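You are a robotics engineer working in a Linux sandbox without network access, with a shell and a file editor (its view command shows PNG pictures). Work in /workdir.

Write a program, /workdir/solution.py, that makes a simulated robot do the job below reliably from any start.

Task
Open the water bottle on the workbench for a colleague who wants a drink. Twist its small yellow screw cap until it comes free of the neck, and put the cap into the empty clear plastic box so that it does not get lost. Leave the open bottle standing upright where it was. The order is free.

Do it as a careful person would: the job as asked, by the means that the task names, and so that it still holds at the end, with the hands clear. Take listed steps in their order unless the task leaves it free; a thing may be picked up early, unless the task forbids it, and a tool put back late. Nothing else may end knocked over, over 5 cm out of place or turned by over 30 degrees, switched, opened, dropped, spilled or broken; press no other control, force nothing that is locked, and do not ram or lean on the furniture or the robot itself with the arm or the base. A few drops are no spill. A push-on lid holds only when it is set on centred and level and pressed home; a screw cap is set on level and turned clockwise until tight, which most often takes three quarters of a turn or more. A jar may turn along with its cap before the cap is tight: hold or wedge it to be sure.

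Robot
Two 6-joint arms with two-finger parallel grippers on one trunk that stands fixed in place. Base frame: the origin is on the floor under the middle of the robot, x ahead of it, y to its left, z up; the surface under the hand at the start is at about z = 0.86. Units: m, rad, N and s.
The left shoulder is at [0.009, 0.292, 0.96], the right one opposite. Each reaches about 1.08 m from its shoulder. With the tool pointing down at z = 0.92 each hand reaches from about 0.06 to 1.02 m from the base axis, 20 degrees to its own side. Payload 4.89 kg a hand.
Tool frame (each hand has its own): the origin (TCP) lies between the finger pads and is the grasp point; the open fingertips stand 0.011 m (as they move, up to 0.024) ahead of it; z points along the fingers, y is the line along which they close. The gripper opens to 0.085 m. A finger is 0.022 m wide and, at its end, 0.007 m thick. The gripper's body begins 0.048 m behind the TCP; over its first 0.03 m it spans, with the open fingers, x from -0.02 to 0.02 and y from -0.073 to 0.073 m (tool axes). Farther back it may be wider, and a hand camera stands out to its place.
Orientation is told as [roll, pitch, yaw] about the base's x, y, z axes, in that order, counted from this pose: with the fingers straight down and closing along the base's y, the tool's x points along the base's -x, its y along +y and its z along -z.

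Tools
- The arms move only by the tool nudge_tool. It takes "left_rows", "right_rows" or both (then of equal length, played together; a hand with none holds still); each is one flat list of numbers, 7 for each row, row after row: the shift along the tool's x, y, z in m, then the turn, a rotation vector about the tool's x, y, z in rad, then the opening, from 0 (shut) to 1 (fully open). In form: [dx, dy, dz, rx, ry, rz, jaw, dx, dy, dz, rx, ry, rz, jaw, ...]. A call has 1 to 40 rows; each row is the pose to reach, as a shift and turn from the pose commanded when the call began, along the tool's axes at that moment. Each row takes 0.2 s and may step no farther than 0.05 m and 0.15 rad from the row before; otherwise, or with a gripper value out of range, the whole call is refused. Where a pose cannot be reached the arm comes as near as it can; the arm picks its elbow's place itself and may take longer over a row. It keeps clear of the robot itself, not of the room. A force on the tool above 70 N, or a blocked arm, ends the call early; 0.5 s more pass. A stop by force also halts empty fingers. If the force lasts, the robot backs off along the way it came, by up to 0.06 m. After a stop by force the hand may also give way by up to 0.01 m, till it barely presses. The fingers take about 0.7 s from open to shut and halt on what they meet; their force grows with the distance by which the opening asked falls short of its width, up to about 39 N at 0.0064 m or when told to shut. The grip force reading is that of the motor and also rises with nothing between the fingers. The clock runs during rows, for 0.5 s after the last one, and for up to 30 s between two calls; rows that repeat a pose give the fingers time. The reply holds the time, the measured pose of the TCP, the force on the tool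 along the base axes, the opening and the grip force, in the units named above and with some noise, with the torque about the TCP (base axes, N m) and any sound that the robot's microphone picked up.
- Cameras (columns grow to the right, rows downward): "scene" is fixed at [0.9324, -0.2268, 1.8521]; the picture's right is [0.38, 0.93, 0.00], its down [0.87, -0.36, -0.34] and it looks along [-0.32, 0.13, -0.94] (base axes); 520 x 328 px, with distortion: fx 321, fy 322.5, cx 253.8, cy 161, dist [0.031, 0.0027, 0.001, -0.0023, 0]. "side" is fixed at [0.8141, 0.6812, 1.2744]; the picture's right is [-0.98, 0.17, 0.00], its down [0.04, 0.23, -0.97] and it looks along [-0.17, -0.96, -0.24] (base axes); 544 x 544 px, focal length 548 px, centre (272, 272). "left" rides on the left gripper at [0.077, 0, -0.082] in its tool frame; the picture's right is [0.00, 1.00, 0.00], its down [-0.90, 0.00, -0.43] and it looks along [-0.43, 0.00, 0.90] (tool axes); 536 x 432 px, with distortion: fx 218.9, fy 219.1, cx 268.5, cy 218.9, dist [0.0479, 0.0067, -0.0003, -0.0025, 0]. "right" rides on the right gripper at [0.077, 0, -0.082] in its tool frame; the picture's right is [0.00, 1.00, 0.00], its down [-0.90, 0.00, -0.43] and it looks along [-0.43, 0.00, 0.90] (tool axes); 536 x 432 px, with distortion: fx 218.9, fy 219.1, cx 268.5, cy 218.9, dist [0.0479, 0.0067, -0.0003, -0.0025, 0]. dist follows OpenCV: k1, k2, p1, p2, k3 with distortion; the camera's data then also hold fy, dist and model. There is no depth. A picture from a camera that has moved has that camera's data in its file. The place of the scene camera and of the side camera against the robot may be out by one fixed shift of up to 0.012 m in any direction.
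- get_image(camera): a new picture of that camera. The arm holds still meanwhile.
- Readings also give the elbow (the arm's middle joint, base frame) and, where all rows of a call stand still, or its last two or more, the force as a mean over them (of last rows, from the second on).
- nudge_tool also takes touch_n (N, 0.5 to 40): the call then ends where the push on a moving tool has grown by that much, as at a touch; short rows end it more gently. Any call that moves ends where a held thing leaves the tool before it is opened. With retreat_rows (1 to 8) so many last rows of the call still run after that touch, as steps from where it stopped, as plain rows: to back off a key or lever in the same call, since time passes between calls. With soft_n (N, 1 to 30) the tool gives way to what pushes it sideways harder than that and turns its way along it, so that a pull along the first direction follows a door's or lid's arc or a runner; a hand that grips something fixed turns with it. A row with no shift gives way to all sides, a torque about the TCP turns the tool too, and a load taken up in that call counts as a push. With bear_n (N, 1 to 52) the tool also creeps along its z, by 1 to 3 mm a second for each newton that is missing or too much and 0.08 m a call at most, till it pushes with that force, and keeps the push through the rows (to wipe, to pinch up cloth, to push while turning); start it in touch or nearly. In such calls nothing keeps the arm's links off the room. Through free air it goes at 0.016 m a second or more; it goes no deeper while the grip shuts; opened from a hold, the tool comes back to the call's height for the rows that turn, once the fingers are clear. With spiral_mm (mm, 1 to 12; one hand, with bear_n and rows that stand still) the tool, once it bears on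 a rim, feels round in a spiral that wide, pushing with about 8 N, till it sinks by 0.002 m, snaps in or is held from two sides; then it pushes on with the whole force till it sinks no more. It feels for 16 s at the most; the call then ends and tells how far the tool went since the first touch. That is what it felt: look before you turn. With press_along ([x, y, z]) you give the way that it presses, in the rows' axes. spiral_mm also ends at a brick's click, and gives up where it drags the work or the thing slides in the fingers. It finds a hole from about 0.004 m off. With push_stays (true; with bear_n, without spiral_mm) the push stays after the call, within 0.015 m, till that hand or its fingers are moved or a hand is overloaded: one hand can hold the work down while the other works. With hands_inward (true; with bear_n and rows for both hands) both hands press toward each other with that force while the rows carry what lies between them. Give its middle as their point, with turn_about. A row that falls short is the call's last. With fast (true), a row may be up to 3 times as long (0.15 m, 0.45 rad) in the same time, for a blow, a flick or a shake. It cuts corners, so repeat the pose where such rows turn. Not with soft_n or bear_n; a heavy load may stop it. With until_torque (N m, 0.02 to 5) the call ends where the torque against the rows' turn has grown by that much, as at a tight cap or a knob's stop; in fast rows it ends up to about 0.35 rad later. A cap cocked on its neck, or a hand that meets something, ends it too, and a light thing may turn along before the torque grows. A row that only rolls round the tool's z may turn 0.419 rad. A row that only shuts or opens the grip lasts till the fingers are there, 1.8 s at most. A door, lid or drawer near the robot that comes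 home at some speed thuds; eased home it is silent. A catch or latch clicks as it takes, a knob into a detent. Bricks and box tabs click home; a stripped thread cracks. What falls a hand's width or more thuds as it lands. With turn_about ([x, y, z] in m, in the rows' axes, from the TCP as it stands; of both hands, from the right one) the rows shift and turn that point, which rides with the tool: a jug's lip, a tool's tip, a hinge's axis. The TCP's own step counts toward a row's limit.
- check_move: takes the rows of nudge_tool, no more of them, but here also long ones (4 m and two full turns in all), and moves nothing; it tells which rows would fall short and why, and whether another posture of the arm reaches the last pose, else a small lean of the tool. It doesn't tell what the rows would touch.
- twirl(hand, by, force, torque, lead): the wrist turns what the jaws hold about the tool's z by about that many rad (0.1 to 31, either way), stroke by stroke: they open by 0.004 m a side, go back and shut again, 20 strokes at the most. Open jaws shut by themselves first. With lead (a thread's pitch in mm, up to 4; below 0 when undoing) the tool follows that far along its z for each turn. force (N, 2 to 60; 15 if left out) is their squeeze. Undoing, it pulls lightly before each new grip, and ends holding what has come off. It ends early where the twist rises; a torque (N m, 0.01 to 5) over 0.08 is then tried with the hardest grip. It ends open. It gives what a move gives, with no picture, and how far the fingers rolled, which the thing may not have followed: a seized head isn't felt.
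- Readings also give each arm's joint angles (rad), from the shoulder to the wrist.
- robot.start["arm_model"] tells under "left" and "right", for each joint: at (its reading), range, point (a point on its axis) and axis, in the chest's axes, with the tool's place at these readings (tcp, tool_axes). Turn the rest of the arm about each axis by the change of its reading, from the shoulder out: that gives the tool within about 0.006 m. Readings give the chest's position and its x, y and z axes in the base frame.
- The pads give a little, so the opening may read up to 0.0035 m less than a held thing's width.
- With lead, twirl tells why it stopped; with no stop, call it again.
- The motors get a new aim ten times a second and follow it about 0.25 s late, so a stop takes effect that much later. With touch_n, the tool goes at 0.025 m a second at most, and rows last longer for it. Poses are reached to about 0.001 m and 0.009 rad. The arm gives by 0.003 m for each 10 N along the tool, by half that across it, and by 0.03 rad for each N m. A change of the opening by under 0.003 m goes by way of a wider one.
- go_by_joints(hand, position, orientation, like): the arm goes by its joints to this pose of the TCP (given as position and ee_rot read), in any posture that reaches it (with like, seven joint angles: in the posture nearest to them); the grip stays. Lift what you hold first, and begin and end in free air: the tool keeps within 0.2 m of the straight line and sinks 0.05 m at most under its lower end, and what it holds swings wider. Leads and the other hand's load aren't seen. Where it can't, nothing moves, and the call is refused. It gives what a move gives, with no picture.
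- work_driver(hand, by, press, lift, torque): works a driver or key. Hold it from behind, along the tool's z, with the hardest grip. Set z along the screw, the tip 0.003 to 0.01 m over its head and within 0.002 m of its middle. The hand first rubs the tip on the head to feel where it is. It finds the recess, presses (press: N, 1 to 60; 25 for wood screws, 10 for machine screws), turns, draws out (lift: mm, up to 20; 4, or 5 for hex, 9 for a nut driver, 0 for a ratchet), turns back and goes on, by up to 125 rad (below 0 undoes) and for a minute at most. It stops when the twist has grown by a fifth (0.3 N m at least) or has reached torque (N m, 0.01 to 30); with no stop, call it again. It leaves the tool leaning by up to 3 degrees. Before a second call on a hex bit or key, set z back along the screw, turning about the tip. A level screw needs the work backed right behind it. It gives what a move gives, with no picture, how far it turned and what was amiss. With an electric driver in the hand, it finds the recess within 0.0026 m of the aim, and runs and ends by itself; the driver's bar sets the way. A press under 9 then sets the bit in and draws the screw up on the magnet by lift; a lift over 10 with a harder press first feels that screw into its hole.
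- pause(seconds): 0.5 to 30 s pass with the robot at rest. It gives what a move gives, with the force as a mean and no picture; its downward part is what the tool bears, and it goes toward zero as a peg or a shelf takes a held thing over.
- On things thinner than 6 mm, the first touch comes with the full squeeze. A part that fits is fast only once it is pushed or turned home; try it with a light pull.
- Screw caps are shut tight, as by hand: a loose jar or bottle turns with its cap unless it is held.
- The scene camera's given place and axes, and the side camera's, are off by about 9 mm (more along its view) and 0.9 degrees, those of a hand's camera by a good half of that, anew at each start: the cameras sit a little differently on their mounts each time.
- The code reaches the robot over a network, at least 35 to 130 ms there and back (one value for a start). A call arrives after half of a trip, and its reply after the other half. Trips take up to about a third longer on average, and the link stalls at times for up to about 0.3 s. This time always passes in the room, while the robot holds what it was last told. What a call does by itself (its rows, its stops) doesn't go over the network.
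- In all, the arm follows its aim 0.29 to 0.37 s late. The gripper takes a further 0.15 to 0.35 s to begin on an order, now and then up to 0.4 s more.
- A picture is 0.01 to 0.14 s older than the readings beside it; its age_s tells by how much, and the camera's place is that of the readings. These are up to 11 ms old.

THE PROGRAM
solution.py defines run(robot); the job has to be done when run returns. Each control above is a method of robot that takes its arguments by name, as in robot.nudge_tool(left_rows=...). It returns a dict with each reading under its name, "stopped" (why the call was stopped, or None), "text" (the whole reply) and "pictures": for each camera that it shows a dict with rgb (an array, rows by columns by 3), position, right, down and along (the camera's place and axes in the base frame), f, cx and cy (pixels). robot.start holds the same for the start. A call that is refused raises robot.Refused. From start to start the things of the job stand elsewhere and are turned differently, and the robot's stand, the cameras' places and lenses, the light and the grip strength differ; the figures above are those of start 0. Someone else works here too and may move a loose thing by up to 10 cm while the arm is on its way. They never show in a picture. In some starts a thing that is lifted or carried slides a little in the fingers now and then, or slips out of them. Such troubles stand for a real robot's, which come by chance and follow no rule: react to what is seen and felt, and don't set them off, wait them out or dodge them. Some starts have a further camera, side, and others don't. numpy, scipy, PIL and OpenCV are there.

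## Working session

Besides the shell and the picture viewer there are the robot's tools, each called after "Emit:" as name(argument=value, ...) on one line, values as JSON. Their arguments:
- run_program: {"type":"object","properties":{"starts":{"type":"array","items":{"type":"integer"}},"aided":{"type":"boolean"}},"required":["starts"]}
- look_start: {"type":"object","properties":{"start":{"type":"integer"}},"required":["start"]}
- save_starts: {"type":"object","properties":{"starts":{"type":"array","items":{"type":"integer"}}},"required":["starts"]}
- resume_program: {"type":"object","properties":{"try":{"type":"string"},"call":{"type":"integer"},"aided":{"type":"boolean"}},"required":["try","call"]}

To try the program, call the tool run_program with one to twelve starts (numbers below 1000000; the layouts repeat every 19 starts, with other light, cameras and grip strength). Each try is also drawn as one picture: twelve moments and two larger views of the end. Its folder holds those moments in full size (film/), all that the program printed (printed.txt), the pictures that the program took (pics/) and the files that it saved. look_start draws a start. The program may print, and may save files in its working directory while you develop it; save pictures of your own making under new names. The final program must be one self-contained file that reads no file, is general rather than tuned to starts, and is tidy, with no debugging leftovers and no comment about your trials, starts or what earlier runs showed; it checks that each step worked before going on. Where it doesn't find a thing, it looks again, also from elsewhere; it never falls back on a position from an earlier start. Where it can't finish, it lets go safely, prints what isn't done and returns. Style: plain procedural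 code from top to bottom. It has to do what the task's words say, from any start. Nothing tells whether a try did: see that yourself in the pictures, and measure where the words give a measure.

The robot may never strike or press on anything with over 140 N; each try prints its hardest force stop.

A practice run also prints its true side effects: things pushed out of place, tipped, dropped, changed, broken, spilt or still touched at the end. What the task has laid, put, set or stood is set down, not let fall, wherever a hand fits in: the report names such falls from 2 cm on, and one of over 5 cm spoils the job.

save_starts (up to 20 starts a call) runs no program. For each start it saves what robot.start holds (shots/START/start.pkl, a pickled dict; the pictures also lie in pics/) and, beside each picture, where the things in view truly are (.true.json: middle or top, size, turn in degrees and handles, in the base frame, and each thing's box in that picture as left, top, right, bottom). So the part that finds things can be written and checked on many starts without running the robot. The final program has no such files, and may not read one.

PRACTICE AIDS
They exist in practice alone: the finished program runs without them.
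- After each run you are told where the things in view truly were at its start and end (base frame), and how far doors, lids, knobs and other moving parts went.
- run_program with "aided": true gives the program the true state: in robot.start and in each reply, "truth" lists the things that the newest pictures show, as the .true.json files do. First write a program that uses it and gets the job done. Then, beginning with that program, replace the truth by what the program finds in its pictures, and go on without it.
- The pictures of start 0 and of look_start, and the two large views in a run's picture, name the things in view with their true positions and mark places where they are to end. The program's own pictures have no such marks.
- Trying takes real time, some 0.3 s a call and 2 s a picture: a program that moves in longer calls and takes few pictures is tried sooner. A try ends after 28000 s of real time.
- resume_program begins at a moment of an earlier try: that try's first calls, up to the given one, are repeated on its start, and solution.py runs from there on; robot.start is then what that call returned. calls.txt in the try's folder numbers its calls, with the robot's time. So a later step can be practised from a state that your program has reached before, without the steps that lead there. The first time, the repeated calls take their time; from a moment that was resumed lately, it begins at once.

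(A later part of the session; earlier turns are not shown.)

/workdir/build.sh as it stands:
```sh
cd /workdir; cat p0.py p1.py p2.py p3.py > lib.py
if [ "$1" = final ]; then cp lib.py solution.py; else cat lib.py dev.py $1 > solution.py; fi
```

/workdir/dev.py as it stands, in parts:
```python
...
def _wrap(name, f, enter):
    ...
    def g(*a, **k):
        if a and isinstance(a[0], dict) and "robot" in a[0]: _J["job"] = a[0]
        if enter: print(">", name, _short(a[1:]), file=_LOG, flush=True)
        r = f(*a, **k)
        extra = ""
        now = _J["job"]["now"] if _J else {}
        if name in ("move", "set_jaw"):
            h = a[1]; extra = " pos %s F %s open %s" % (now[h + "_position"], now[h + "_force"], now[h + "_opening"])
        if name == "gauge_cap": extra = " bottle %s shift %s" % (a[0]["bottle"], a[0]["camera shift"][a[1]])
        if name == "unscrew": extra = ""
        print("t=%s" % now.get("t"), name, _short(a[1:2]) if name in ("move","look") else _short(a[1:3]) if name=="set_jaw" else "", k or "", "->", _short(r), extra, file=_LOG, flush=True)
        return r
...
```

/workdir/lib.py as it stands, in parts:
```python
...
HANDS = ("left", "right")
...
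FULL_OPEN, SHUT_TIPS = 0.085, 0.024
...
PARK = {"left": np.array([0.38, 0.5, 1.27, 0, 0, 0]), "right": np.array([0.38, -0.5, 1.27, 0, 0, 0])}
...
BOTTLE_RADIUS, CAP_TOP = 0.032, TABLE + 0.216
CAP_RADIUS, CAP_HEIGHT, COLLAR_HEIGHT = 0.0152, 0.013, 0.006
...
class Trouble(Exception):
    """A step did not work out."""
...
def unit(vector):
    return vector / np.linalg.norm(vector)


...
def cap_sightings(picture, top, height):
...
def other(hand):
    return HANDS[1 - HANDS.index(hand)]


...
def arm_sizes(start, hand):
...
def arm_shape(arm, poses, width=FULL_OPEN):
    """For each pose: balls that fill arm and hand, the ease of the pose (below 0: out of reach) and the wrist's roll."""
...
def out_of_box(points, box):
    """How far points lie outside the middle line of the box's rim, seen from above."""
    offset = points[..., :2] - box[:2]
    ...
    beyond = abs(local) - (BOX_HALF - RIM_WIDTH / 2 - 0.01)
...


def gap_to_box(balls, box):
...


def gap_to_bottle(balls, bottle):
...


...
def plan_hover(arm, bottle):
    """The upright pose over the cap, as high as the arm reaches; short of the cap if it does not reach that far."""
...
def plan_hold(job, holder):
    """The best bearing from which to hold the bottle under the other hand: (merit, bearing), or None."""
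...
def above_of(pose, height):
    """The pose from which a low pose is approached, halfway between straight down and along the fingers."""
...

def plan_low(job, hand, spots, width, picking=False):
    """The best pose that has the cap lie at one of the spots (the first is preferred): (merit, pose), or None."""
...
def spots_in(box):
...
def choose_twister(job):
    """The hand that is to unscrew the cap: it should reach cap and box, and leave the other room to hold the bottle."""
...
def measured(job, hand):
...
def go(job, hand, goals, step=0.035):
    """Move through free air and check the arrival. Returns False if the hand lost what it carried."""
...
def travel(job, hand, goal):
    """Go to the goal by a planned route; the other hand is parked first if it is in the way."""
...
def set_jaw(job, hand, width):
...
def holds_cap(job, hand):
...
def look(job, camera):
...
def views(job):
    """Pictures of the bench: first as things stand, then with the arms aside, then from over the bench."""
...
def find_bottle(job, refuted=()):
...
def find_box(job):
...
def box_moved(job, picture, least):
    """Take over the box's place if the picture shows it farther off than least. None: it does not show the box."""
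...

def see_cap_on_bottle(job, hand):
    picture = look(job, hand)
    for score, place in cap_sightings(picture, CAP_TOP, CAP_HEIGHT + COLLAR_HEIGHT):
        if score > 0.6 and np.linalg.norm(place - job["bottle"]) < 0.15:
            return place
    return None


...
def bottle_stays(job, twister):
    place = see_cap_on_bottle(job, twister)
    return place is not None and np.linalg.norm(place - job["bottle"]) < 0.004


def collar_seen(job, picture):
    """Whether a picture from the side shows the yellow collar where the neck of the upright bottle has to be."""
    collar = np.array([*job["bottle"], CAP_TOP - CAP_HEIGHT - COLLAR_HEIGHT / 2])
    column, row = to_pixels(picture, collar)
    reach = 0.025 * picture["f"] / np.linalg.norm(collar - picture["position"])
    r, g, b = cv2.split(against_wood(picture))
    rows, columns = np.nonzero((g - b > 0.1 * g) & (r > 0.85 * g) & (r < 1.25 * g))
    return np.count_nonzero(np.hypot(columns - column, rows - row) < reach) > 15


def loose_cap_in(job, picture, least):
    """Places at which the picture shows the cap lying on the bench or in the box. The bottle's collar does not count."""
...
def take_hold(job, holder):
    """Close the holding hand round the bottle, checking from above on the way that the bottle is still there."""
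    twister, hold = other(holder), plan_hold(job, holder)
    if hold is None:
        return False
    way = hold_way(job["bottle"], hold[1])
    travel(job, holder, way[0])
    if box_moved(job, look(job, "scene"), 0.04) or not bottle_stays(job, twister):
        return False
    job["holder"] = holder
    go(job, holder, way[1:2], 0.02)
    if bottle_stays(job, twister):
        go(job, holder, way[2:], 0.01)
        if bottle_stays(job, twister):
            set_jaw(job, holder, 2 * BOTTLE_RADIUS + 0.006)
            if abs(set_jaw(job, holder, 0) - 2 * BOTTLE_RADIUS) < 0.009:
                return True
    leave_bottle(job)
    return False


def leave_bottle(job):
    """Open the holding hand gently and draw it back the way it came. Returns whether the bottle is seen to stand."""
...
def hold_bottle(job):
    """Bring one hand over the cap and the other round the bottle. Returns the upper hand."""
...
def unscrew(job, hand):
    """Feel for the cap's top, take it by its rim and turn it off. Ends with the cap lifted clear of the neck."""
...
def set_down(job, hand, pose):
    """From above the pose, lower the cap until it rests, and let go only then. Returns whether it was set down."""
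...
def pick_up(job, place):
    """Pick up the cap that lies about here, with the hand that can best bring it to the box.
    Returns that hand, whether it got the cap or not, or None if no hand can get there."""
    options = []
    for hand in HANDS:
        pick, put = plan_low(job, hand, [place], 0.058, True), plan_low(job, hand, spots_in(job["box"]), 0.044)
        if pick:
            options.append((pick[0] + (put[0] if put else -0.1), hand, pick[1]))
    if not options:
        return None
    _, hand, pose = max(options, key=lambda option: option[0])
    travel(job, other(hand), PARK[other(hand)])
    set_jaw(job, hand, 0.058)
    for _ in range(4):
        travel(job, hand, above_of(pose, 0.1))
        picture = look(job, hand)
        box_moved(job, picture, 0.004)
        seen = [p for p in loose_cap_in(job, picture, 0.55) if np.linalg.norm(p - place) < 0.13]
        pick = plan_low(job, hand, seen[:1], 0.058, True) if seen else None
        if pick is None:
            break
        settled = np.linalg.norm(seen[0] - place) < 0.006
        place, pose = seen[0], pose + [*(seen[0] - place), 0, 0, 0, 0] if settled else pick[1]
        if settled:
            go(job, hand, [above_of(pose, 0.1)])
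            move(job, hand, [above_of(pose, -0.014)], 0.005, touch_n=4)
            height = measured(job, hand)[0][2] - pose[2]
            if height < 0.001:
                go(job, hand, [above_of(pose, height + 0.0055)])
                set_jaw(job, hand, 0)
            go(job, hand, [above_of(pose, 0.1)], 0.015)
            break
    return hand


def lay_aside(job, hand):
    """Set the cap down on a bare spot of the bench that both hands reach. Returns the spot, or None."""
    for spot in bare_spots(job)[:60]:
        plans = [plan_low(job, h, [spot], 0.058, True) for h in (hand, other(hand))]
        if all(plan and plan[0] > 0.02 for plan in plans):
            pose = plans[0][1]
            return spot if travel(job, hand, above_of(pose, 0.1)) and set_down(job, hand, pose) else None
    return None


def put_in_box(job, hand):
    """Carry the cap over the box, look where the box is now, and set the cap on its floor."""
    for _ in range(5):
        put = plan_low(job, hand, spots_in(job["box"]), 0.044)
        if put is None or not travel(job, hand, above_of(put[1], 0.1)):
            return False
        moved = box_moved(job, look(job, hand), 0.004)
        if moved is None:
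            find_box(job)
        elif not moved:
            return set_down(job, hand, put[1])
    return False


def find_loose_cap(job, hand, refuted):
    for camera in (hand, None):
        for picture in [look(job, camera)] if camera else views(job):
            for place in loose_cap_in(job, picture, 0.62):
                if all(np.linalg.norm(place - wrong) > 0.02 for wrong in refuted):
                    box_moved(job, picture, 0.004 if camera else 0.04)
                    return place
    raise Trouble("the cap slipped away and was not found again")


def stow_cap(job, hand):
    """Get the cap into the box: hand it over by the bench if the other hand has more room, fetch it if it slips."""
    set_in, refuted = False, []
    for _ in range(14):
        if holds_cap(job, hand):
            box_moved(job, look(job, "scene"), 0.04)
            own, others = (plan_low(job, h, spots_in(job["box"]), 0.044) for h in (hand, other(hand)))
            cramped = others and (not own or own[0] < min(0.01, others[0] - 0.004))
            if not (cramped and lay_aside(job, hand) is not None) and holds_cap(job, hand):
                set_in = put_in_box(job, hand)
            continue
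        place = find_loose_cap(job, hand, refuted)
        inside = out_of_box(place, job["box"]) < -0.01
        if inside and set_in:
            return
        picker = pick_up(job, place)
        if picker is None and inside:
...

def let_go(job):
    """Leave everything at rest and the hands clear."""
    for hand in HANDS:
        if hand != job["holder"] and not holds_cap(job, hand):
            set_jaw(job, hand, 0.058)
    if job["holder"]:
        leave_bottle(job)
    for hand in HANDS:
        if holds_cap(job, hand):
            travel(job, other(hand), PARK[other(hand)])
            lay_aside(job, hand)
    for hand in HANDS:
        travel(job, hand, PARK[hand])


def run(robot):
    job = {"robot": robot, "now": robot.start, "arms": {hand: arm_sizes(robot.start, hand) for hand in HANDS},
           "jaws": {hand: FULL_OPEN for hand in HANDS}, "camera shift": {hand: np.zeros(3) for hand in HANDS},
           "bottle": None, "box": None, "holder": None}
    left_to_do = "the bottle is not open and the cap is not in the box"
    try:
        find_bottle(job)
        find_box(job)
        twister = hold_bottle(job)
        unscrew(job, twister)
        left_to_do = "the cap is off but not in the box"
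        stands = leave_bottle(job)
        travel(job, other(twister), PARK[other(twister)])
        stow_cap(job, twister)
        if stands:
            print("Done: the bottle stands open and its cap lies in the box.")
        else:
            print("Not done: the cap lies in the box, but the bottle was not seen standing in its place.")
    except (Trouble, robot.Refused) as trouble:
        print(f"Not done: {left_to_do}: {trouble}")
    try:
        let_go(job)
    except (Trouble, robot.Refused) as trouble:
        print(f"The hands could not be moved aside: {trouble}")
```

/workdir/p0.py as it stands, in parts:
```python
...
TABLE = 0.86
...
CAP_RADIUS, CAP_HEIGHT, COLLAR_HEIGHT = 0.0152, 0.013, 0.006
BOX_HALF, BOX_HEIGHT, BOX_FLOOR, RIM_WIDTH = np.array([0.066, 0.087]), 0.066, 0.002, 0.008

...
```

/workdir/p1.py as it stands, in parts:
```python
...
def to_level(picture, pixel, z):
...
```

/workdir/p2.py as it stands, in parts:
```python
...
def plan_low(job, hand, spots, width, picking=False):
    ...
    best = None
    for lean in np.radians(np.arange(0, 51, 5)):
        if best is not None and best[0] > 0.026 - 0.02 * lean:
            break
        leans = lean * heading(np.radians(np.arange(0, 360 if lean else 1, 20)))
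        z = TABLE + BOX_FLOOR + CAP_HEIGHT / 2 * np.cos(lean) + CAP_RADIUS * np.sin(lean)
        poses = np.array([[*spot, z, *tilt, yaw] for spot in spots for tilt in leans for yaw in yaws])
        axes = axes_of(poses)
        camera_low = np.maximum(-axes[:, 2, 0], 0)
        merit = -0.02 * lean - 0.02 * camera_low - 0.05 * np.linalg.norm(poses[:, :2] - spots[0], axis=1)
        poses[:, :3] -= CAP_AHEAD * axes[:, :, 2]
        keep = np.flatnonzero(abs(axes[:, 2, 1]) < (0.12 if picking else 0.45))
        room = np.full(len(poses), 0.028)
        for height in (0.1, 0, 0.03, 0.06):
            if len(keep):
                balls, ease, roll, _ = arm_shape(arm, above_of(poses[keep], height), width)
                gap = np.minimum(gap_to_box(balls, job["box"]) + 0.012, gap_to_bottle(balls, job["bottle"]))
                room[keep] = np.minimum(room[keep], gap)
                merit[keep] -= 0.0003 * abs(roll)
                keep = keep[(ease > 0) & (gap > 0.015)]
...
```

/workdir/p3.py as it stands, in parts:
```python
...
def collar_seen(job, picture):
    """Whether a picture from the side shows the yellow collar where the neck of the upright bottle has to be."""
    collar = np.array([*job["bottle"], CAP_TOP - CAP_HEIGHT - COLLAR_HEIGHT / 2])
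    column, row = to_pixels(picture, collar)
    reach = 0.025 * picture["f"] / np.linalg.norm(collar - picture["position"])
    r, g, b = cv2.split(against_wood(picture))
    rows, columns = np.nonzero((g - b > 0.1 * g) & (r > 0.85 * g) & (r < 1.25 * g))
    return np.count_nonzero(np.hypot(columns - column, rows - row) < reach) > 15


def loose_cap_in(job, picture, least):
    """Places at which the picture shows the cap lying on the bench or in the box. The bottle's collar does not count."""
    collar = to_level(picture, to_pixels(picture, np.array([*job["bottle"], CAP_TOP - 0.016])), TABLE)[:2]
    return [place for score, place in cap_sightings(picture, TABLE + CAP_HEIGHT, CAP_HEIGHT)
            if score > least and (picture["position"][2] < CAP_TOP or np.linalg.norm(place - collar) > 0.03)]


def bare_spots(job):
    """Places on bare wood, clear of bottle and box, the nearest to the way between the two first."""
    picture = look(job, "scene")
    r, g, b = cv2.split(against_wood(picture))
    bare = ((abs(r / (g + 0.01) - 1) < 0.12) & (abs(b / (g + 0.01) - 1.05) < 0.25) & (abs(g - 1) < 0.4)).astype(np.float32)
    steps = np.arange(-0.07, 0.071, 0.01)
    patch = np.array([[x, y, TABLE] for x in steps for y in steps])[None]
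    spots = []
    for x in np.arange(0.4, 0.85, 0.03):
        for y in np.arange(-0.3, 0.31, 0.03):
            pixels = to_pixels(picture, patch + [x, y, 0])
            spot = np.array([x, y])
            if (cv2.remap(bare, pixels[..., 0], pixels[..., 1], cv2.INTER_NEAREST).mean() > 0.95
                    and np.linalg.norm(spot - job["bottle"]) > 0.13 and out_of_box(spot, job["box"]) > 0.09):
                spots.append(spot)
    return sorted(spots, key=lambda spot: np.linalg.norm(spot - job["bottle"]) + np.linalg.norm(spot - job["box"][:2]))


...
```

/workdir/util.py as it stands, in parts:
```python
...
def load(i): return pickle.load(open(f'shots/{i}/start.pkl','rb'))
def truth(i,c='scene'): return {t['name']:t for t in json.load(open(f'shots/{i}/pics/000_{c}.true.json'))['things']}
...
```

```bash
cd /workdir && python3 - <<'E'
s=open('p3.py').read()
old=s[s.index("def see_cap_on_bottle"):s.index("def collar_seen")]
new='''def cap_on_bottle(job, picture):
    """Where the picture shows the cap on the bottle, near its last known place, or None."""
    for score, place in cap_sightings(picture, CAP_TOP, CAP_HEIGHT + COLLAR_HEIGHT):
        if score > 0.6 and np.linalg.norm(place - job["bottle"]) < 0.15:
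            return place
    return None


def gauge_cap(job, hand):
    """Look at the cap with the wrist rolled four ways. The camera's mounting error turns with the wrist and the cap
    does not, which gives both. Returns whether the looks agree."""
    hover = plan_hover(job["arms"][hand], job["bottle"])
    looks = []
    for roll in (2.3, 0.8, -0.8, -2.3):
        go(job, hand, [hover + [0, 0, 0, 0, 0, roll]])
        picture = look(job, hand)
        place = cap_on_bottle(job, picture)
        if place is not None:
            looks.append((picture, measured(job, hand)[1][:, :2], place))
    for left_out in range(-1, len(looks)):
        used = [one for k, one in enumerate(looks) if k != left_out]
        if len(used) >= 3:
            matrix = np.vstack([np.hstack([np.eye(2), -axes[:2]]) for _, axes, _ in used])
            seen = np.hstack([place for _, _, place in used])
            fit = np.linalg.lstsq(matrix, seen, rcond=None)[0]
            if abs(matrix @ fit - seen).max() < 0.0015 and np.linalg.norm(fit[2:]) < 0.025:
                job["bottle"] = fit[:2]
                job["camera shift"][hand] += [*fit[2:], 0]
                for picture, axes, _ in used:
                    box_moved(job, {**picture, "position": picture["position"] + axes @ fit[2:]}, 0.004)
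                return True
    return False


def gauge_camera(job, hand):
    """Correct this hand's camera, across its line of sight, by the cap on the bottle, whose place is well known."""
    picture = look(job, hand)
    place = cap_on_bottle(job, picture)
    if place is not None:
        sight = unit(np.array([*job["bottle"], CAP_TOP - (CAP_HEIGHT + COLLAR_HEIGHT) / 2]) - picture["position"])
        error = np.append(job["bottle"] - place, 0)
        error -= (error @ sight) * sight
        if np.linalg.norm(error) < 0.02:
            job["camera shift"][hand] += error @ measured(job, hand)[1]


def bottle_stays(job, twister):
    place = cap_on_bottle(job, look(job, twister))
    return place is not None and np.linalg.norm(place - job["bottle"]) < 0.004


'''
s=s.replace(old,new)
s=s.replace("see_cap_on_bottle(job, twister)","cap_on_bottle(job, look(job, twister))")
s=s.replace('''    if box_moved(job, look(job, "scene"), 0.04) or not bottle_stays(job, twister):
        return False
''','''    gauge_camera(job, holder)
    if box_moved(job, look(job, "scene"), 0.04) or not bottle_stays(job, twister):
        return False
''')
s=s.replace('''            height = measured(job, hand)[0][2] - pose[2]
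            if height < 0.001:
                go(job, hand, [above_of(pose, height + 0.0055)])
                set_jaw(job, hand, 0)
''','''            height = measured(job, hand)[0][2] - pose[2]
            if height < 0.02:
                go(job, hand, [above_of(pose, height + 0.0055)])
                set_jaw(job, hand, 0)
                if not holds_cap(job, hand):
                    set_jaw(job, hand, 0.058)
''')
old=s[s.index("def put_in_box"):s.index("def let_go")]
new='''def put_in_box(job, hand):
    """Carry the cap over the box, look where the box is now, and set the cap on its floor. Returns whether it did."""
    found_again = False
    for _ in range(5):
        put = plan_low(job, hand, spots_in(job["box"]), 0.044)
        if put is None or not travel(job, hand, above_of(put[1], 0.1)):
            return False
        moved = box_moved(job, look(job, hand), 0.004)
        if moved is None and not found_again:
            find_box(job)
            found_again = True
        elif not moved:
            return set_down(job, hand, put[1])
    return False


def find_loose_cap(job, hand, refuted):
    """Where the cap lies, or None. The box's place is brought up to date on the way."""
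    for close_by in (True, False):
        for picture in [look(job, hand)] if close_by else views(job):
            for place in loose_cap_in(job, picture, 0.62):
                if all(np.linalg.norm(place - wrong) > 0.02 for wrong in refuted):
                    box_moved(job, picture, 0.004 if close_by else 0.04)
                    return place
    return None


def open_bottle(job):
    """Hold the bottle, take its cap off and let the bottle go. Returns the hand that took the cap."""
    twister = hold_bottle(job)
    unscrew(job, twister)
    job["cap off"] = True
    job["bottle stands"] = leave_bottle(job)
    travel(job, other(twister), PARK[other(twister)])
    return twister


def stow_cap(job, hand):
    """Get the cap into the box: hand it over by the bench if the other hand has more room, fetch it if it slips."""
    set_in, refuted = False, []
    for _ in range(16):
        if holds_cap(job, hand):
            box_moved(job, look(job, "scene"), 0.04)
            own, others = (plan_low(job, h, spots_in(job["box"]), 0.044) for h in (hand, other(hand)))
            if not own and not others:
                raise Trouble("the box is out of reach")
            if others and (not own or own[0] < min(0.01, others[0] - 0.004)):
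                lay_aside(job, hand)
            set_in = holds_cap(job, hand) and put_in_box(job, hand)
            continue
        place = find_loose_cap(job, hand, refuted)
        if place is None:
            print("The cap is not on the bench; looking for it on the bottle's neck.")
            hand = open_bottle(job)
            continue
        inside = out_of_box(place, job["box"]) < -0.01
        if inside and set_in:
            return
        picker = pick_up(job, place)
        if picker is None and inside:
            return
        if picker is None:
            refuted.append(place)
        hand, set_in = picker or hand, False
    raise Trouble("the cap could not be brought into the box")


'''
s=s.replace(old,new)
old=s[s.index("def run("):s.index("    try:\n        let_go")]
new='''def run(robot):
    job = {"robot": robot, "now": robot.start, "arms": {hand: arm_sizes(robot.start, hand) for hand in HANDS},
           "jaws": {hand: FULL_OPEN for hand in HANDS}, "camera shift": {hand: np.zeros(3) for hand in HANDS},
           "bottle": None, "box": None, "holder": None, "cap off": False, "bottle stands": False}
    try:
        find_bottle(job)
        find_box(job)
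        stow_cap(job, open_bottle(job))
        if job["bottle stands"]:
            print("Done: the bottle stands open and its cap lies in the box.")
        else:
            print("Not done: the cap lies in the box, but the bottle was not seen standing in its place.")
    except (Trouble, robot.Refused) as trouble:
        state = "the cap is off but" if job["cap off"] else "the bottle is not open and the cap is"
        print(f"Not done: {state} not in the box ({trouble}).")
'''
s=s.replace(old,new)
s=s.replace('''        if pick is None:
            break
        settled''','''        if pick is None:
            return None
        settled''')
s=s.replace('''    Returns that hand, whether it got the cap or not, or None if no hand can get there."""''','''    Returns that hand, whether it got the cap or not; None if no hand gets there or no cap is seen from close by."""''')
s=s.replace('''def lay_aside(job, hand):
    """Set the cap down on a bare spot of the bench that both hands reach. Returns the spot, or None."""''','''def lay_aside(job, hand):
    """Set the cap down on a bare spot of the bench that both hands reach."""''')
s=s.replace('''            pose = plans[0][1]
            return spot if travel(job, hand, above_of(pose, 0.1)) and set_down(job, hand, pose) else None
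    return None
''','''            if travel(job, hand, above_of(plans[0][1], 0.1)):
                set_down(job, hand, plans[0][1])
            return
''')
open('p3.py','w').write(s)
s=open('dev.py').read().replace("collar_seen","collar_seen gauge_camera").replace('if name == "gauge_cap"','if name in ("gauge_cap","gauge_camera")')
open('dev.py','w').write(s)
E
sh build.sh; cat > tplan.py <<'E'
from util import load,truth
from lib import *
import time
np.set_printoptions(precision=3,suppress=True,linewidth=200)
for i in range(19):
    s=load(i);t=truth(i)
    job=dict(now=s,arms={h:arm_sizes(s,h) for h in HANDS},bottle=np.array(t['lid']['centre'][:2]),box=np.array(t['plastic box']['centre'][:2]+[np.radians(t['plastic box']['yaw'])]))
    t0=time.time()
    tw=choose_twister(job);ho=other(tw)
    t1=time.time()-t0
    m,b=plan_hold(job,ho)
    A=job['arms'];hover=plan_hover(A[tw],job['bottle'])
    txt=''
    for h in (tw,ho):
      low=plan_low(job,h,spots_in(job['box']),0.044)
      if low:
        p=low[1];balls,e,roll,_=arm_shape(A[h],p,0.044)
        txt+=' | %.3f lean %d roll %.1f off %.3f gbox %.3f gbot %.3f'%(low[0],np.degrees(np.hypot(p[3],p[4])),roll[0],np.linalg.norm(p[:2]-job['box'][:2]),gap_to_box(balls,job['box'])[0],gap_to_bottle(balls,job['bottle'])[0])
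      else: txt+=' | none'
    print(i,tw,'hover %.3f bearing %d merit %.3f'%(hover[2],np.degrees(b),m),txt,'t %.1f'%(t1))
E
python3 tplan.py
```

```text
0 right hover 1.116 bearing -27 merit 0.032  | -0.009 lean 40 roll -0.7 off 0.032 gbox 0.006 gbot 0.018 | 0.019 lean 14 roll 2.7 off 0.005 gbox 0.017 gbot 0.090 t 1.3
1 left hover 1.136 bearing 28 merit 0.032  | 0.020 lean 14 roll 1.4 off 0.017 gbox 0.016 gbot 0.100 | 0.008 lean 25 roll -2.2 off 0.007 gbox 0.007 gbot 0.027 t 1.3
2 left hover 1.136 bearing -5 merit 0.027  | 0.028 lean 0 roll 0.0 off 0.000 gbox 0.021 gbot 0.157 | 0.025 lean 0 roll -0.3 off 0.020 gbox 0.016 gbot 0.026 t 0.8
3 left hover 1.136 bearing 100 merit 0.018  | 0.023 lean 5 roll -0.7 off 0.021 gbox 0.017 gbot 0.156 | 0.007 lean 35 roll -2.0 off 0.030 gbox 0.012 gbot 0.090 t 4.1
4 right hover 1.136 bearing -32 merit 0.032  | 0.028 lean 0 roll 0.4 off 0.000 gbox 0.019 gbot 0.118 | 0.018 lean 20 roll 1.2 off 0.022 gbox 0.016 gbot 0.164 t 1.5
5 left hover 1.136 bearing 18 merit 0.031  | 0.018 lean 20 roll 1.7 off 0.022 gbox 0.017 gbot 0.226 | 0.012 lean 25 roll -2.5 off 0.013 gbox 0.013 gbot 0.036 t 1.3
6 right hover 1.136 bearing -31 merit 0.033  | 0.027 lean 0 roll 0.7 off 0.000 gbox 0.023 gbot 0.088 | 0.027 lean 0 roll -0.7 off 0.000 gbox 0.019 gbot 0.059 t 0.3
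7 right hover 1.136 bearing -26 merit 0.032  | 0.025 lean 5 roll -0.9 off 0.002 gbox 0.016 gbot 0.237 | none t 1.1
8 right hover 1.136 bearing -33 merit 0.031  | 0.028 lean 0 roll 0.2 off 0.000 gbox 0.019 gbot 0.097 | 0.016 lean 20 roll 2.0 off 0.014 gbox 0.014 gbot 0.190 t 1.4
9 left hover 1.136 bearing 32 merit 0.032  | 0.028 lean 0 roll 0.1 off 0.000 gbox 0.021 gbot 0.042 | 0.027 lean 0 roll -0.8 off 0.000 gbox 0.022 gbot 0.152 t 0.9
10 right hover 1.136 bearing -27 merit 0.032  | 0.025 lean 5 roll 0.9 off 0.002 gbox 0.018 gbot 0.187 | none t 1.1
11 right hover 1.136 bearing -32 merit 0.032  | 0.028 lean 0 roll 0.2 off 0.000 gbox 0.017 gbot 0.088 | 0.017 lean 20 roll 1.9 off 0.015 gbox 0.015 gbot 0.059 t 0.7
12 left hover 1.136 bearing 28 merit 0.032  | 0.027 lean 0 roll -1.0 off 0.000 gbox 0.020 gbot 0.099 | 0.026 lean 0 roll 0.7 off 0.020 gbox 0.017 gbot 0.028 t 0.2
13 right hover 1.136 bearing -33 merit 0.032  | 0.025 lean 5 roll 1.0 off 0.002 gbox 0.019 gbot 0.032 | 0.025 lean 5 roll -0.4 off 0.002 gbox 0.019 gbot 0.028 t 0.5
14 right hover 1.136 bearing -33 merit 0.032  | 0.026 lean 5 roll -0.6 off 0.002 gbox 0.017 gbot 0.036 | 0.028 lean 0 roll 0.1 off 0.000 gbox 0.023 gbot 0.043 t 1.0
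15 right hover 1.136 bearing -30 merit 0.033  | 0.023 lean 5 roll 0.7 off 0.021 gbox 0.016 gbot 0.128 | 0.017 lean 20 roll 1.9 off 0.014 gbox 0.015 gbot 0.155 t 0.8
16 right hover 1.136 bearing -32 merit 0.032  | 0.028 lean 0 roll -0.1 off 0.000 gbox 0.019 gbot 0.122 | 0.028 lean 0 roll 0.2 off 0.000 gbox 0.016 gbot 0.306 t 0.8
17 right hover 1.136 bearing -28 merit 0.033  | none | 0.006 lean 35 roll 2.2 off 0.035 gbox 0.011 gbot 0.106 t 1.6
18 left hover 1.136 bearing 33 merit 0.031  | 0.009 lean 25 roll -2.7 off 0.018 gbox 0.010 gbot 0.028 | none t 2.1
```

Emit:
run_program(starts=[17,5,7,8,9,10,11,12,13,14,15,16])

```text
start 17: the program ran to its end; ended at 176 s after 75 calls; force stops 0; side effects: none; picture: runs/008_start17/film.png
truly, at the start (base frame, m): water bottle middle [0.736, -0.122, 0.966], turned -114.0 degrees; lid middle [0.736, -0.122, 1.07], turned -114.0 degrees; plastic box middle [0.969, -0.004, 0.893], turned -91.0 degrees
truly, at the end (base frame, m): water bottle middle [0.736, -0.123, 0.966], turned -114.0 degrees; lid middle [0.965, -0.025, 0.87], turned 104.0 degrees; plastic box middle [0.967, -0.004, 0.893], turned -92.0 degrees
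truly, parts that move: spray trigger turns from 0 (shut) to 17 (open) degrees: -0 at the start, -0 to -0 on the way, -0 at the end; kitchen scale tare button slides from 0 (shut) to 2 (open) mm: -0 at the start, -0 to -0 on the way, -0 at the end
Done: the bottle stands open and its cap lies in the box.

start 5: the program ran to its end; ended at 124 s after 61 calls; force stops 0; side effects: none; picture: runs/008_start5/film.png
truly, at the start (base frame, m): water bottle middle [0.598, -0.128, 0.966], turned 23.0 degrees; lid middle [0.598, -0.128, 1.07], turned 22.0 degrees; plastic box middle [0.935, 0.03, 0.893], turned -81.0 degrees
truly, at the end (base frame, m): water bottle middle [0.599, -0.127, 0.966], turned 23.0 degrees; lid middle [0.956, 0.012, 0.87], turned -43.0 degrees; plastic box middle [0.929, 0.031, 0.893], turned -81.0 degrees
truly, parts that move: spray trigger turns from 0 (shut) to 17 (open) degrees: -0 at the start, -0 to -0 on the way, -0 at the end
Done: the bottle stands open and its cap lies in the box.

start 7: the program ran to its end; ended at 124 s after 53 calls; force stops 0; side effects: none; picture: runs/008_start7/film.png
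truly, at the start (base frame, m): water bottle middle [0.594, 0.02, 0.966], turned 121.0 degrees; lid middle [0.594, 0.02, 1.07], turned 121.0 degrees; plastic box middle [0.919, -0.173, 0.893], turned -63.0 degrees
truly, at the end (base frame, m): water bottle middle [0.594, 0.02, 0.966], turned 122.0 degrees; lid middle [0.917, -0.172, 0.87], turned -130.0 degrees; plastic box middle [0.919, -0.173, 0.893], turned -63.0 degrees
truly, parts that move: spray trigger turns from 0 (shut) to 17 (open) degrees: -0 at the start, -0 to -0 on the way, -0 at the end
Done: the bottle stands open and its cap lies in the box.

start 8: the program ran to its end; ended at 128 s after 57 calls; force stops 0; side effects: none; picture: runs/008_start8/film.png
truly, at the start (base frame, m): water bottle middle [0.474, -0.148, 0.966], turned -29.0 degrees; lid middle [0.474, -0.148, 1.07], turned -29.0 degrees; plastic box middle [0.858, -0.13, 0.893], turned 52.0 degrees
truly, at the end (base frame, m): water bottle middle [0.474, -0.148, 0.966], turned -29.0 degrees; lid middle [0.856, -0.132, 0.87], turned 153.0 degrees; plastic box middle [0.858, -0.13, 0.893], turned 52.0 degrees
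truly, parts that move: spray trigger turns from 0 (shut) to 17 (open) degrees: -0 at the start, -0 to -0 on the way, -0 at the end
Done: the bottle stands open and its cap lies in the box.

start 9: the program ran to its end; ended at 119 s after 55 calls; force stops 0; side effects: none; picture: runs/008_start9/film.png
truly, at the start (base frame, m): water bottle middle [0.518, 0.186, 0.966], turned 38.0 degrees; lid middle [0.518, 0.186, 1.07], turned 38.0 degrees; plastic box middle [0.611, -0.056, 0.893], turned -55.0 degrees; kitchen scale tare button middle [0.657, 0.408, 0.879], slid to -0.0 (shut 0.0, open 0.002)
truly, at the end (base frame, m): water bottle middle [0.519, 0.186, 0.966], turned 38.0 degrees; lid middle [0.612, -0.058, 0.87], turned -157.0 degrees; plastic box middle [0.611, -0.056, 0.893], turned -55.0 degrees
truly, parts that move: kitchen scale tare button slides from 0 (shut) to 2 (open) mm: -0 at the start, -0 to -0 on the way, -0 at the end; spray trigger turns from 0 (shut) to 17 (open) degrees: -0 at the start, -0 to -0 on the way, -0 at the end
Done: the bottle stands open and its cap lies in the box.

start 10: the program ran to its end; ended at 123 s after 54 calls; force stops 0; side effects: none; picture: runs/008_start10/film.png
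truly, at the start (base frame, m): water bottle middle [0.644, 0.044, 0.966], turned 147.0 degrees; lid middle [0.644, 0.044, 1.07], turned 147.0 degrees; plastic box middle [0.917, -0.151, 0.893], turned 38.0 degrees
truly, at the end (base frame, m): water bottle middle [0.644, 0.044, 0.966], turned 147.0 degrees; lid middle [0.92, -0.155, 0.87], turned 2.0 degrees; plastic box middle [0.917, -0.151, 0.893], turned 38.0 degrees
truly, parts that move: kitchen scale tare button slides from 0 (shut) to 2 (open) mm: -0 at the start, -0 to -0 on the way, -0 at the end
Done: the bottle stands open and its cap lies in the box.

start 11: the program ran to its end; ended at 123 s after 53 calls; force stops 0; side effects: none; picture: runs/008_start11/film.png
truly, at the start (base frame, m): water bottle middle [0.566, -0.123, 0.966], turned -98.0 degrees; lid middle [0.566, -0.123, 1.07], turned -98.0 degrees; plastic box middle [0.805, -0.185, 0.893], turned 53.0 degrees
truly, at the end (base frame, m): water bottle middle [0.566, -0.123, 0.966], turned -99.0 degrees; lid middle [0.802, -0.184, 0.87], turned 81.0 degrees; plastic box middle [0.805, -0.185, 0.893], turned 53.0 degrees
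truly, parts that move: spray trigger turns from 0 (shut) to 17 (open) degrees: -0 at the start, -0 to -0 on the way, -0 at the end
Done: the bottle stands open and its cap lies in the box.

start 12: the program ran to its end; ended at 119 s after 51 calls; force stops 0; side effects: none; picture: runs/008_start12/film.png
truly, at the start (base frame, m): water bottle middle [0.578, -0.072, 0.966], turned -153.0 degrees; lid middle [0.578, -0.072, 1.07], turned -153.0 degrees; plastic box middle [0.68, 0.082, 0.893], turned 76.0 degrees
truly, at the end (base frame, m): water bottle middle [0.578, -0.072, 0.966], turned -153.0 degrees; lid middle [0.682, 0.08, 0.87], turned 44.0 degrees; plastic box middle [0.68, 0.082, 0.893], turned 76.0 degrees
truly, parts that move: spray trigger turns from 0 (shut) to 17 (open) degrees: -0 at the start, -0 to -0 on the way, -0 at the end; kitchen scale tare button slides from 0 (shut) to 2 (open) mm: -0 at the start, -0 to -0 on the way, -0 at the end
Done: the bottle stands open and its cap lies in the box.

start 13: the program ran to its end; ended at 125 s after 57 calls; force stops 0; side effects: none; picture: runs/008_start13/film.png
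truly, at the start (base frame, m): water bottle middle [0.579, -0.16, 0.966], turned -42.0 degrees; lid middle [0.579, -0.16, 1.07], turned -42.0 degrees; plastic box middle [0.746, -0.162, 0.893], turned -86.0 degrees
truly, at the end (base frame, m): water bottle middle [0.579, -0.16, 0.966], turned -42.0 degrees; lid middle [0.746, -0.162, 0.87], turned -166.0 degrees; plastic box middle [0.746, -0.162, 0.893], turned -86.0 degrees
truly, parts that move: spray trigger turns from 0 (shut) to 17 (open) degrees: -0 at the start, -0 to -0 on the way, -0 at the end
Done: the bottle stands open and its cap lies in the box.

start 14: the program ran to its end; ended at 134 s after 60 calls; force stops 0; side effects: none; picture: runs/008_start14/film.png
truly, at the start (base frame, m): water bottle middle [0.54, -0.124, 0.966], turned 98.0 degrees; lid middle [0.54, -0.124, 1.07], turned 98.0 degrees; plastic box middle [0.702, -0.114, 0.893], turned -51.0 degrees
truly, at the end (base frame, m): water bottle middle [0.54, -0.124, 0.966], turned 98.0 degrees; lid middle [0.701, -0.112, 0.87], turned -120.0 degrees; plastic box middle [0.702, -0.114, 0.893], turned -51.0 degrees
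truly, parts that move: spray trigger turns from 0 (shut) to 17 (open) degrees: -0 at the start, -0 to -0 on the way, -0 at the end
Done: the bottle stands open and its cap lies in the box.

start 15: the program ran to its end; ended at 134 s after 62 calls; force stops 0; side effects: none; picture: runs/008_start15/film.png
truly, at the start (base frame, m): water bottle middle [0.547, -0.081, 0.966], turned 19.0 degrees; lid middle [0.547, -0.081, 1.07], turned 19.0 degrees; plastic box middle [0.887, -0.04, 0.893], turned -124.0 degrees
truly, at the end (base frame, m): water bottle middle [0.547, -0.082, 0.966], turned 18.0 degrees; lid middle [0.877, -0.059, 0.87], turned -128.0 degrees; plastic box middle [0.887, -0.04, 0.893], turned -124.0 degrees
truly, parts that move: spray trigger turns from 0 (shut) to 17 (open) degrees: -0 at the start, -0 to -0 on the way, -0 at the end
Done: the bottle stands open and its cap lies in the box.

start 16: the program ran to its end; ended at 129 s after 61 calls; force stops 0; side effects: none; picture: runs/008_start16/film.png
truly, at the start (base frame, m): water bottle middle [0.509, -0.164, 0.966], turned -74.0 degrees; lid middle [0.509, -0.164, 1.07], turned -74.0 degrees; plastic box middle [0.509, 0.243, 0.893], turned 45.0 degrees
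truly, at the end (base frame, m): water bottle middle [0.509, -0.165, 0.966], turned -75.0 degrees; lid middle [0.51, 0.243, 0.87], turned 131.0 degrees; plastic box middle [0.509, 0.243, 0.893], turned 45.0 degrees
truly, parts that move: spray trigger turns from 0 (shut) to 17 (open) degrees: -0 at the start, -0 to -0 on the way, -0 at the end; kitchen scale tare button slides from 0 (shut) to 2 (open) mm: -0 at the start, -0 to -0 on the way, -0 at the end; third drawer cabinet drawer slides from 0 (shut) to 395 (open) mm: 0 at the start, 0 to 0 on the way, 0 at the end
Done: the bottle stands open and its cap lies in the box.
```

```bash
cd /workdir && sed -n '/> put_in_box/,$p' runs/008_start5/log.txt | cut -c1-260; sed -n '/> pick_up/,$p' runs/008_start17/log.txt | cut -c1-260; grep -h -B1 gauge_camera runs/008_start*/log.txt | cut -c1-150 | grep -v '^--'
```

```text
> put_in_box [left]
t=102.3 move [left]  -> None  pos [0.9298, 0.0205, 0.9917] F [0.4, -0.3, -0.2] open 0.031
t=103.5 move [left]  -> None  pos [0.9289, 0.0193, 0.9898] F [-0.3, -0.1, 0.5] open 0.031
t=103.5 look [left]  -> pic 
t=103.5 box_sighting   -> [0.7517, [0.9353 0.0315 1.7453]] 
t=103.5 box_moved   -> True 
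t=105.1 move [left]  -> None  pos [0.9401, 0.0315, 0.9889] F [-0.8, -0.2, 0.2] open 0.031
t=105.1 look [left]  -> pic 
t=105.1 box_sighting   -> [0.8655, [0.9336 0.0291 1.7453]] 
t=105.1 box_moved   -> False 
t=110.2 move [left] {'touch_n': 4} -> stopped in row 22 (left hand): the force on the tool changed by as much as was asked; the commanded pose now l  pos [0.9539, 0.0184, 0.8938] F [1.2, 0.2, 0.7] open 0.031
t=111.5 set_jaw [left, 0.0440]  -> 0.0440  pos [0.9538, 0.0185, 0.8943] F [0.0, 0.2, 1.3] open 0.044
t=113.8 move [left]  -> None  pos [0.939, 0.0304, 0.9896] F [-0.3, -0.9, -0.5] open 0.044
t=113.8 set_down   -> True 
t=113.8 put_in_box   -> True 
> find_loose_cap [left, []]
t=113.8 look [left]  -> pic 
t=113.8 cap_sightings   -> [[0.9742, [0.956  0.0131]]] 
t=113.8 look [scene]  -> pic 
t=113.8 cap_sightings   -> [[0.5014, [0.4518 0.5671]], [0.4666, [ 0.4036 -0.2799]], [0.4325, [0.4984 0.5409]], [0.3315, [ 0.6627 -0.3071]]] 
t=113.8 look [left]  -> pic 
t=113.8 cap_sightings   -> [[0.9638, [0.9561 0.0131]]] 
t=113.8 look [right]  -> pic 
t=113.8 cap_sightings   -> [[0.4415, [ 0.7843 -0.2797]], [0.4095, [ 0.4165 -0.271 ]], [0.3727, [0.7989 0.1274]], [0.3183, [ 0.9    -0.2699]]] 
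t=119.9 move [left]  -> None  pos [0.3813, 0.503, 1.2661] F [-0.2, -0.8, -0.2] open 0.044
t=121.1 move [left]  -> None  pos [0.38, 0.5007, 1.2709] F [0.0, -0.3, -0.7] open 0.044
t=121.1 look [scene]  -> pic 
t=121.1 cap_sightings   -> [[0.7694, [0.9503 0.0041]], [0.4803, [ 0.4036 -0.2798]], [0.3781, [0.4974 0.4362]], [0.3315, [ 0.6627 -0.3071]]] 
t=121.1 box_sighting   -> [0.9992, [0.92   0.0226 1.7191]] 
t=121.1 box_moved   -> False 
t=121.1 find_loose_cap   -> [0.9503 0.0041] 
> let_go []
t=122.8 set_jaw [left, 0.0580]  -> 0.0585  pos [0.38, 0.5008, 1.2709] F [0.2, -0.4, -0.8] open 0.0585
t=124.2 set_jaw [right, 0.0580]  -> 0.0579  pos [0.3796, -0.5005, 1.2695] F [-1.4, -0.1, 0.4] open 0.0579
t=124.2 let_go   -> None 
> pick_up [[0.7279 0.0297]]
t=129.1 move [right]  -> None  pos [0.3796, -0.5022, 1.2715] F [1.0, -0.2, -1.0] open 0.0438
t=130.2 move [right]  -> None  pos [0.3811, -0.499, 1.2692] F [0.2, 0.1, -0.9] open 0.0438
t=131.6 set_jaw [left, 0.0580]  -> 0.0583  pos [0.3792, 0.5013, 1.2712] F [0.5, 0.1, 0.3] open 0.0583
t=136.4 move [left]  -> None  pos [0.7266, 0.0284, 0.9897] F [-0.5, 0.3, -0.5] open 0.0583
t=137.5 move [left]  -> None  pos [0.7283, 0.0301, 0.9851] F [-0.8, -0.5, 0.1] open 0.0583
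t=137.5 look [left]  -> pic 
t=137.5 box_sighting   -> [0.3318, [ 0.8375 -0.0091  1.6581]] 
t=137.5 box_moved   -> None 
t=137.5 cap_sightings   -> [[0.9601, [0.7265 0.0309]], [0.3513, [ 0.7312 -0.2549]], [0.3206, [0.618  0.1524]]] 
t=138.8 move [left]  -> None  pos [0.7267, 0.031, 0.9848] F [0.6, -0.3, 0.0] open 0.0583
t=144.1 move [left] {'touch_n': 4} -> stopped in row 24 (left hand): the force on the tool changed by as much as was asked; the commanded pose now l  pos [0.7274, 0.032, 0.8791] F [0.6, 0.6, 1.2] open 0.0583
t=145.3 move [left]  -> None  pos [0.7263, 0.0311, 0.8844] F [0.3, -0.2, -0.4] open 0.0583
t=146.8 set_jaw [left, 0]  -> 0.0313  pos [0.7263, 0.0311, 0.8845] F [-0.5, 0.8, -0.1] open 0.0313
t=149.2 move [left]  -> None  pos [0.7271, 0.0307, 0.9859] F [-1.1, -0.5, -0.5] open 0.0313
t=149.2 pick_up   -> left 
t=149.2 look [scene]  -> pic 
t=149.2 box_sighting   -> [0.9982, [ 0.9777 -0.0062  1.5446]] 
t=149.2 box_moved   -> False 
> put_in_box [left]
t=157.4 move [left]  -> None  pos [0.9428, -0.0049, 0.9916] F [0.1, 0.0, -0.8] open 0.0313
t=157.4 look [left]  -> pic 
t=157.4 box_sighting   -> [0.8602, [ 0.9673 -0.0041  1.5446]] 
t=157.4 box_moved   -> False 
t=162.7 move [left] {'touch_n': 4} -> stopped in row 23 (left hand): the force on the tool changed by as much as was asked; the commanded pose now l  pos [0.9592, -0.0192, 0.8936] F [0.8, -0.1, 0.7] open 0.0313
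t=164.0 set_jaw [left, 0.0440]  -> 0.0440  pos [0.9581, -0.0189, 0.8936] F [0.1, 0.7, -0.1] open 0.044
t=166.4 move [left]  -> None  pos [0.944, -0.0067, 0.99] F [0.4, -0.3, -1.1] open 0.044
t=166.4 set_down   -> True 
t=166.4 put_in_box   -> True 
> find_loose_cap [left, []]
t=166.4 look [left]  -> pic 
t=166.4 cap_sightings   -> [[0.9682, [ 0.9619 -0.0241]], [0.3024, [ 0.9904 -0.2559]]] 
t=166.4 look [scene]  -> pic 
t=166.4 cap_sightings   -> [[0.7128, [ 0.974  -0.0331]], [0.5129, [0.5062 0.5156]], [0.5000, [0.6125 0.4876]], [0.4502, [0.6662 0.4793]]] 
t=166.4 box_sighting   -> [0.8517, [ 0.9756 -0.0063  1.5446]] 
t=166.4 box_moved   -> False 
t=166.4 find_loose_cap   -> [ 0.974  -0.0331] 
> let_go []
t=168.0 set_jaw [left, 0.0580]  -> 0.0578  pos [0.9441, -0.0066, 0.9899] F [-0.3, 0.1, 0.1] open 0.0578
t=169.4 set_jaw [right, 0.0580]  -> 0.0579  pos [0.381, -0.4991, 1.2692] F [1.0, 0.5, -0.1] open 0.0579
t=175.2 move [left]  -> None  pos [0.3784, 0.4998, 1.2722] F [-0.5, -0.2, 0.4] open 0.0578
t=176.3 move [left]  -> None  pos [0.3802, 0.5007, 1.2695] F [0.4, -0.1, 0.0] open 0.0578
t=176.3 let_go   -> None 
t=30.3 cap_sightings   -> [[0.7864, [0.6301 0.0562]]] 
t=30.3 gauge_camera   -> None  bottle [0.6441 0.0439] shift [-0.0044 -0.0043 -0.0009]
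t=29.2 cap_sightings   -> [[0.8770, [ 0.5604 -0.1219]]] 
t=29.2 gauge_camera   -> None  bottle [ 0.5655 -0.123 ] shift [-0.0012  0.0018 -0.0002]
t=27.9 cap_sightings   -> [[0.9172, [ 0.599  -0.0845]]] 
t=27.9 gauge_camera   -> None  bottle [ 0.5779 -0.072 ] shift [0.0059 0.0006 0.0011]
t=31.0 cap_sightings   -> [[0.9313, [ 0.594  -0.1704]]] 
t=31.0 gauge_camera   -> None  bottle [ 0.5785 -0.1601] shift [0.0045 0.     0.0009]
t=33.7 cap_sightings   -> [[0.8865, [ 0.5405 -0.1294]]] 
t=33.7 gauge_camera   -> None  bottle [ 0.5395 -0.1242] shift [0.0009 0.0037 0.0002]
t=34.0 cap_sightings   -> [[0.9421, [ 0.551  -0.0822]]] 
t=34.0 gauge_camera   -> None  bottle [ 0.5468 -0.0812] shift [ 0.001  -0.0013  0.0002]
t=29.1 cap_sightings   -> [[0.9407, [ 0.5185 -0.1681]]] 
t=29.1 gauge_camera   -> None  bottle [ 0.5083 -0.1642] shift [ 0.0027 -0.0021  0.0005]
t=33.4 cap_sightings   -> [[0.8875, [ 0.7731 -0.1404]]] 
t=33.4 gauge_camera   -> None  bottle [ 0.735 -0.122] shift [ 0.0105 -0.0023  0.0019]
t=29.7 cap_sightings   -> [[0.8688, [ 0.6023 -0.1275]], [0.3200, [ 0.5882 -0.1113]]] 
t=29.7 gauge_camera   -> None  bottle [ 0.5977 -0.1275] shift [0.0011 0.0015 0.0002]
t=29.1 cap_sightings   -> [[0.9358, [0.5995 0.0219]]] 
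t=29.1 gauge_camera   -> None  bottle [0.5934 0.0204] shift [ 0.0011 -0.0042  0.0002]
t=34.7 cap_sightings   -> [[0.8381, [ 0.4603 -0.1442]]] 
t=34.7 gauge_camera   -> None  bottle [ 0.4735 -0.1485] shift [-0.0032  0.0038 -0.0006]
t=30.0 cap_sightings   -> [[0.9287, [0.5364 0.2035]]] 
t=30.0 gauge_camera   -> None  bottle [0.5184 0.1848] shift [ 0.0061 -0.006   0.0011]
```

```bash
cd /workdir && python3 - <<'E'
s=open('p3.py').read()
old=s[s.index("    collar = to_level(picture, to_pixels"):s.index("def bare_spots")]
new='''    to_collar = np.array([*job["bottle"], COLLAR_LEVEL]) - picture["position"]
    return [place for score, place in cap_sightings(picture, TABLE + CAP_HEIGHT, CAP_HEIGHT)
            if score > least and np.linalg.norm(
                np.linalg.norm(to_collar) * unit(np.append(place, TABLE) - picture["position"]) - to_collar) > 0.02]


'''
s=s.replace(old,new)
s=s.replace("CAP_TOP - CAP_HEIGHT - COLLAR_HEIGHT / 2])","COLLAR_LEVEL])")
open('p3.py','w').write(s)
s=open('p0.py').read()
s=s.replace("BOX_HALF, BOX_HEIGHT,","COLLAR_LEVEL = CAP_TOP - CAP_HEIGHT - COLLAR_HEIGHT / 2\nBOX_HALF, BOX_HEIGHT,")
open('p0.py','w').write(s)
s=open('p2.py').read()
s=s.replace('''        camera_low = np.maximum(-axes[:, 2, 0], 0)
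        merit = -0.02 * lean - 0.02 * camera_low - 0.05 * np.linalg.norm(poses[:, :2] - spots[0], axis=1)
''','''        camera_low, finger_low = np.maximum(-axes[:, 2, 0], 0), abs(axes[:, 2, 1])
        merit = -0.02 * (lean + camera_low) - 0.01 * finger_low - 0.05 * np.linalg.norm(poses[:, :2] - spots[0], axis=1)
''').replace("np.flatnonzero(abs(axes[:, 2, 1]) < (0.12","np.flatnonzero(finger_low < (0.12")
open('p2.py','w').write(s)
E
sh build.sh; python3 tplan.py | cut -c1-110
```

```text
0 right hover 1.116 bearing -27 merit 0.032  | -0.010 lean 35 roll -0.4 off 0.012 gbox 0.003 gbot 0.015 | 0.01
1 left hover 1.136 bearing 28 merit 0.032  | 0.018 lean 10 roll -2.0 off 0.003 gbox 0.014 gbot 0.078 | 0.007 l
2 left hover 1.136 bearing -5 merit 0.027  | 0.028 lean 0 roll 0.0 off 0.000 gbox 0.021 gbot 0.157 | 0.025 lea
3 left hover 1.136 bearing 100 merit 0.018  | 0.023 lean 5 roll -0.7 off 0.022 gbox 0.016 gbot 0.157 | 0.003 l
4 right hover 1.136 bearing -32 merit 0.032  | 0.028 lean 0 roll 0.4 off 0.000 gbox 0.019 gbot 0.118 | 0.015 l
5 left hover 1.136 bearing 18 merit 0.031  | 0.015 lean 20 roll 2.5 off 0.022 gbox 0.016 gbot 0.226 | 0.010 le
6 right hover 1.136 bearing -31 merit 0.033  | 0.027 lean 0 roll 0.7 off 0.000 gbox 0.023 gbot 0.088 | 0.027 l
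7 right hover 1.136 bearing -26 merit 0.032  | 0.024 lean 5 roll -0.9 off 0.002 gbox 0.016 gbot 0.237 | none t
8 right hover 1.136 bearing -33 merit 0.031  | 0.028 lean 0 roll 0.2 off 0.000 gbox 0.019 gbot 0.097 | 0.013 l
9 left hover 1.136 bearing 32 merit 0.032  | 0.028 lean 0 roll 0.1 off 0.000 gbox 0.021 gbot 0.042 | 0.027 lea
10 right hover 1.136 bearing -27 merit 0.032  | 0.024 lean 5 roll 0.2 off 0.002 gbox 0.020 gbot 0.198 | none t
11 right hover 1.136 bearing -32 merit 0.032  | 0.028 lean 0 roll 0.2 off 0.000 gbox 0.017 gbot 0.088 | 0.014 
12 left hover 1.136 bearing 28 merit 0.032  | 0.027 lean 0 roll -1.0 off 0.000 gbox 0.020 gbot 0.099 | 0.026 l
13 right hover 1.136 bearing -33 merit 0.032  | 0.025 lean 5 roll 1.0 off 0.002 gbox 0.019 gbot 0.032 | 0.024 
14 left hover 1.136 bearing 11 merit 0.030  | 0.028 lean 0 roll 0.1 off 0.000 gbox 0.023 gbot 0.043 | 0.025 le
15 right hover 1.136 bearing -30 merit 0.033  | 0.023 lean 5 roll 0.7 off 0.022 gbox 0.017 gbot 0.135 | 0.015 
16 right hover 1.136 bearing -32 merit 0.032  | 0.028 lean 0 roll -0.1 off 0.000 gbox 0.019 gbot 0.122 | 0.028
17 right hover 1.136 bearing -28 merit 0.033  | none | 0.004 lean 25 roll 2.5 off 0.016 gbox 0.006 gbot 0.137 
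18 left hover 1.136 bearing 33 merit 0.031  | 0.008 lean 25 roll -2.7 off 0.007 gbox 0.009 gbot 0.034 | none t
```

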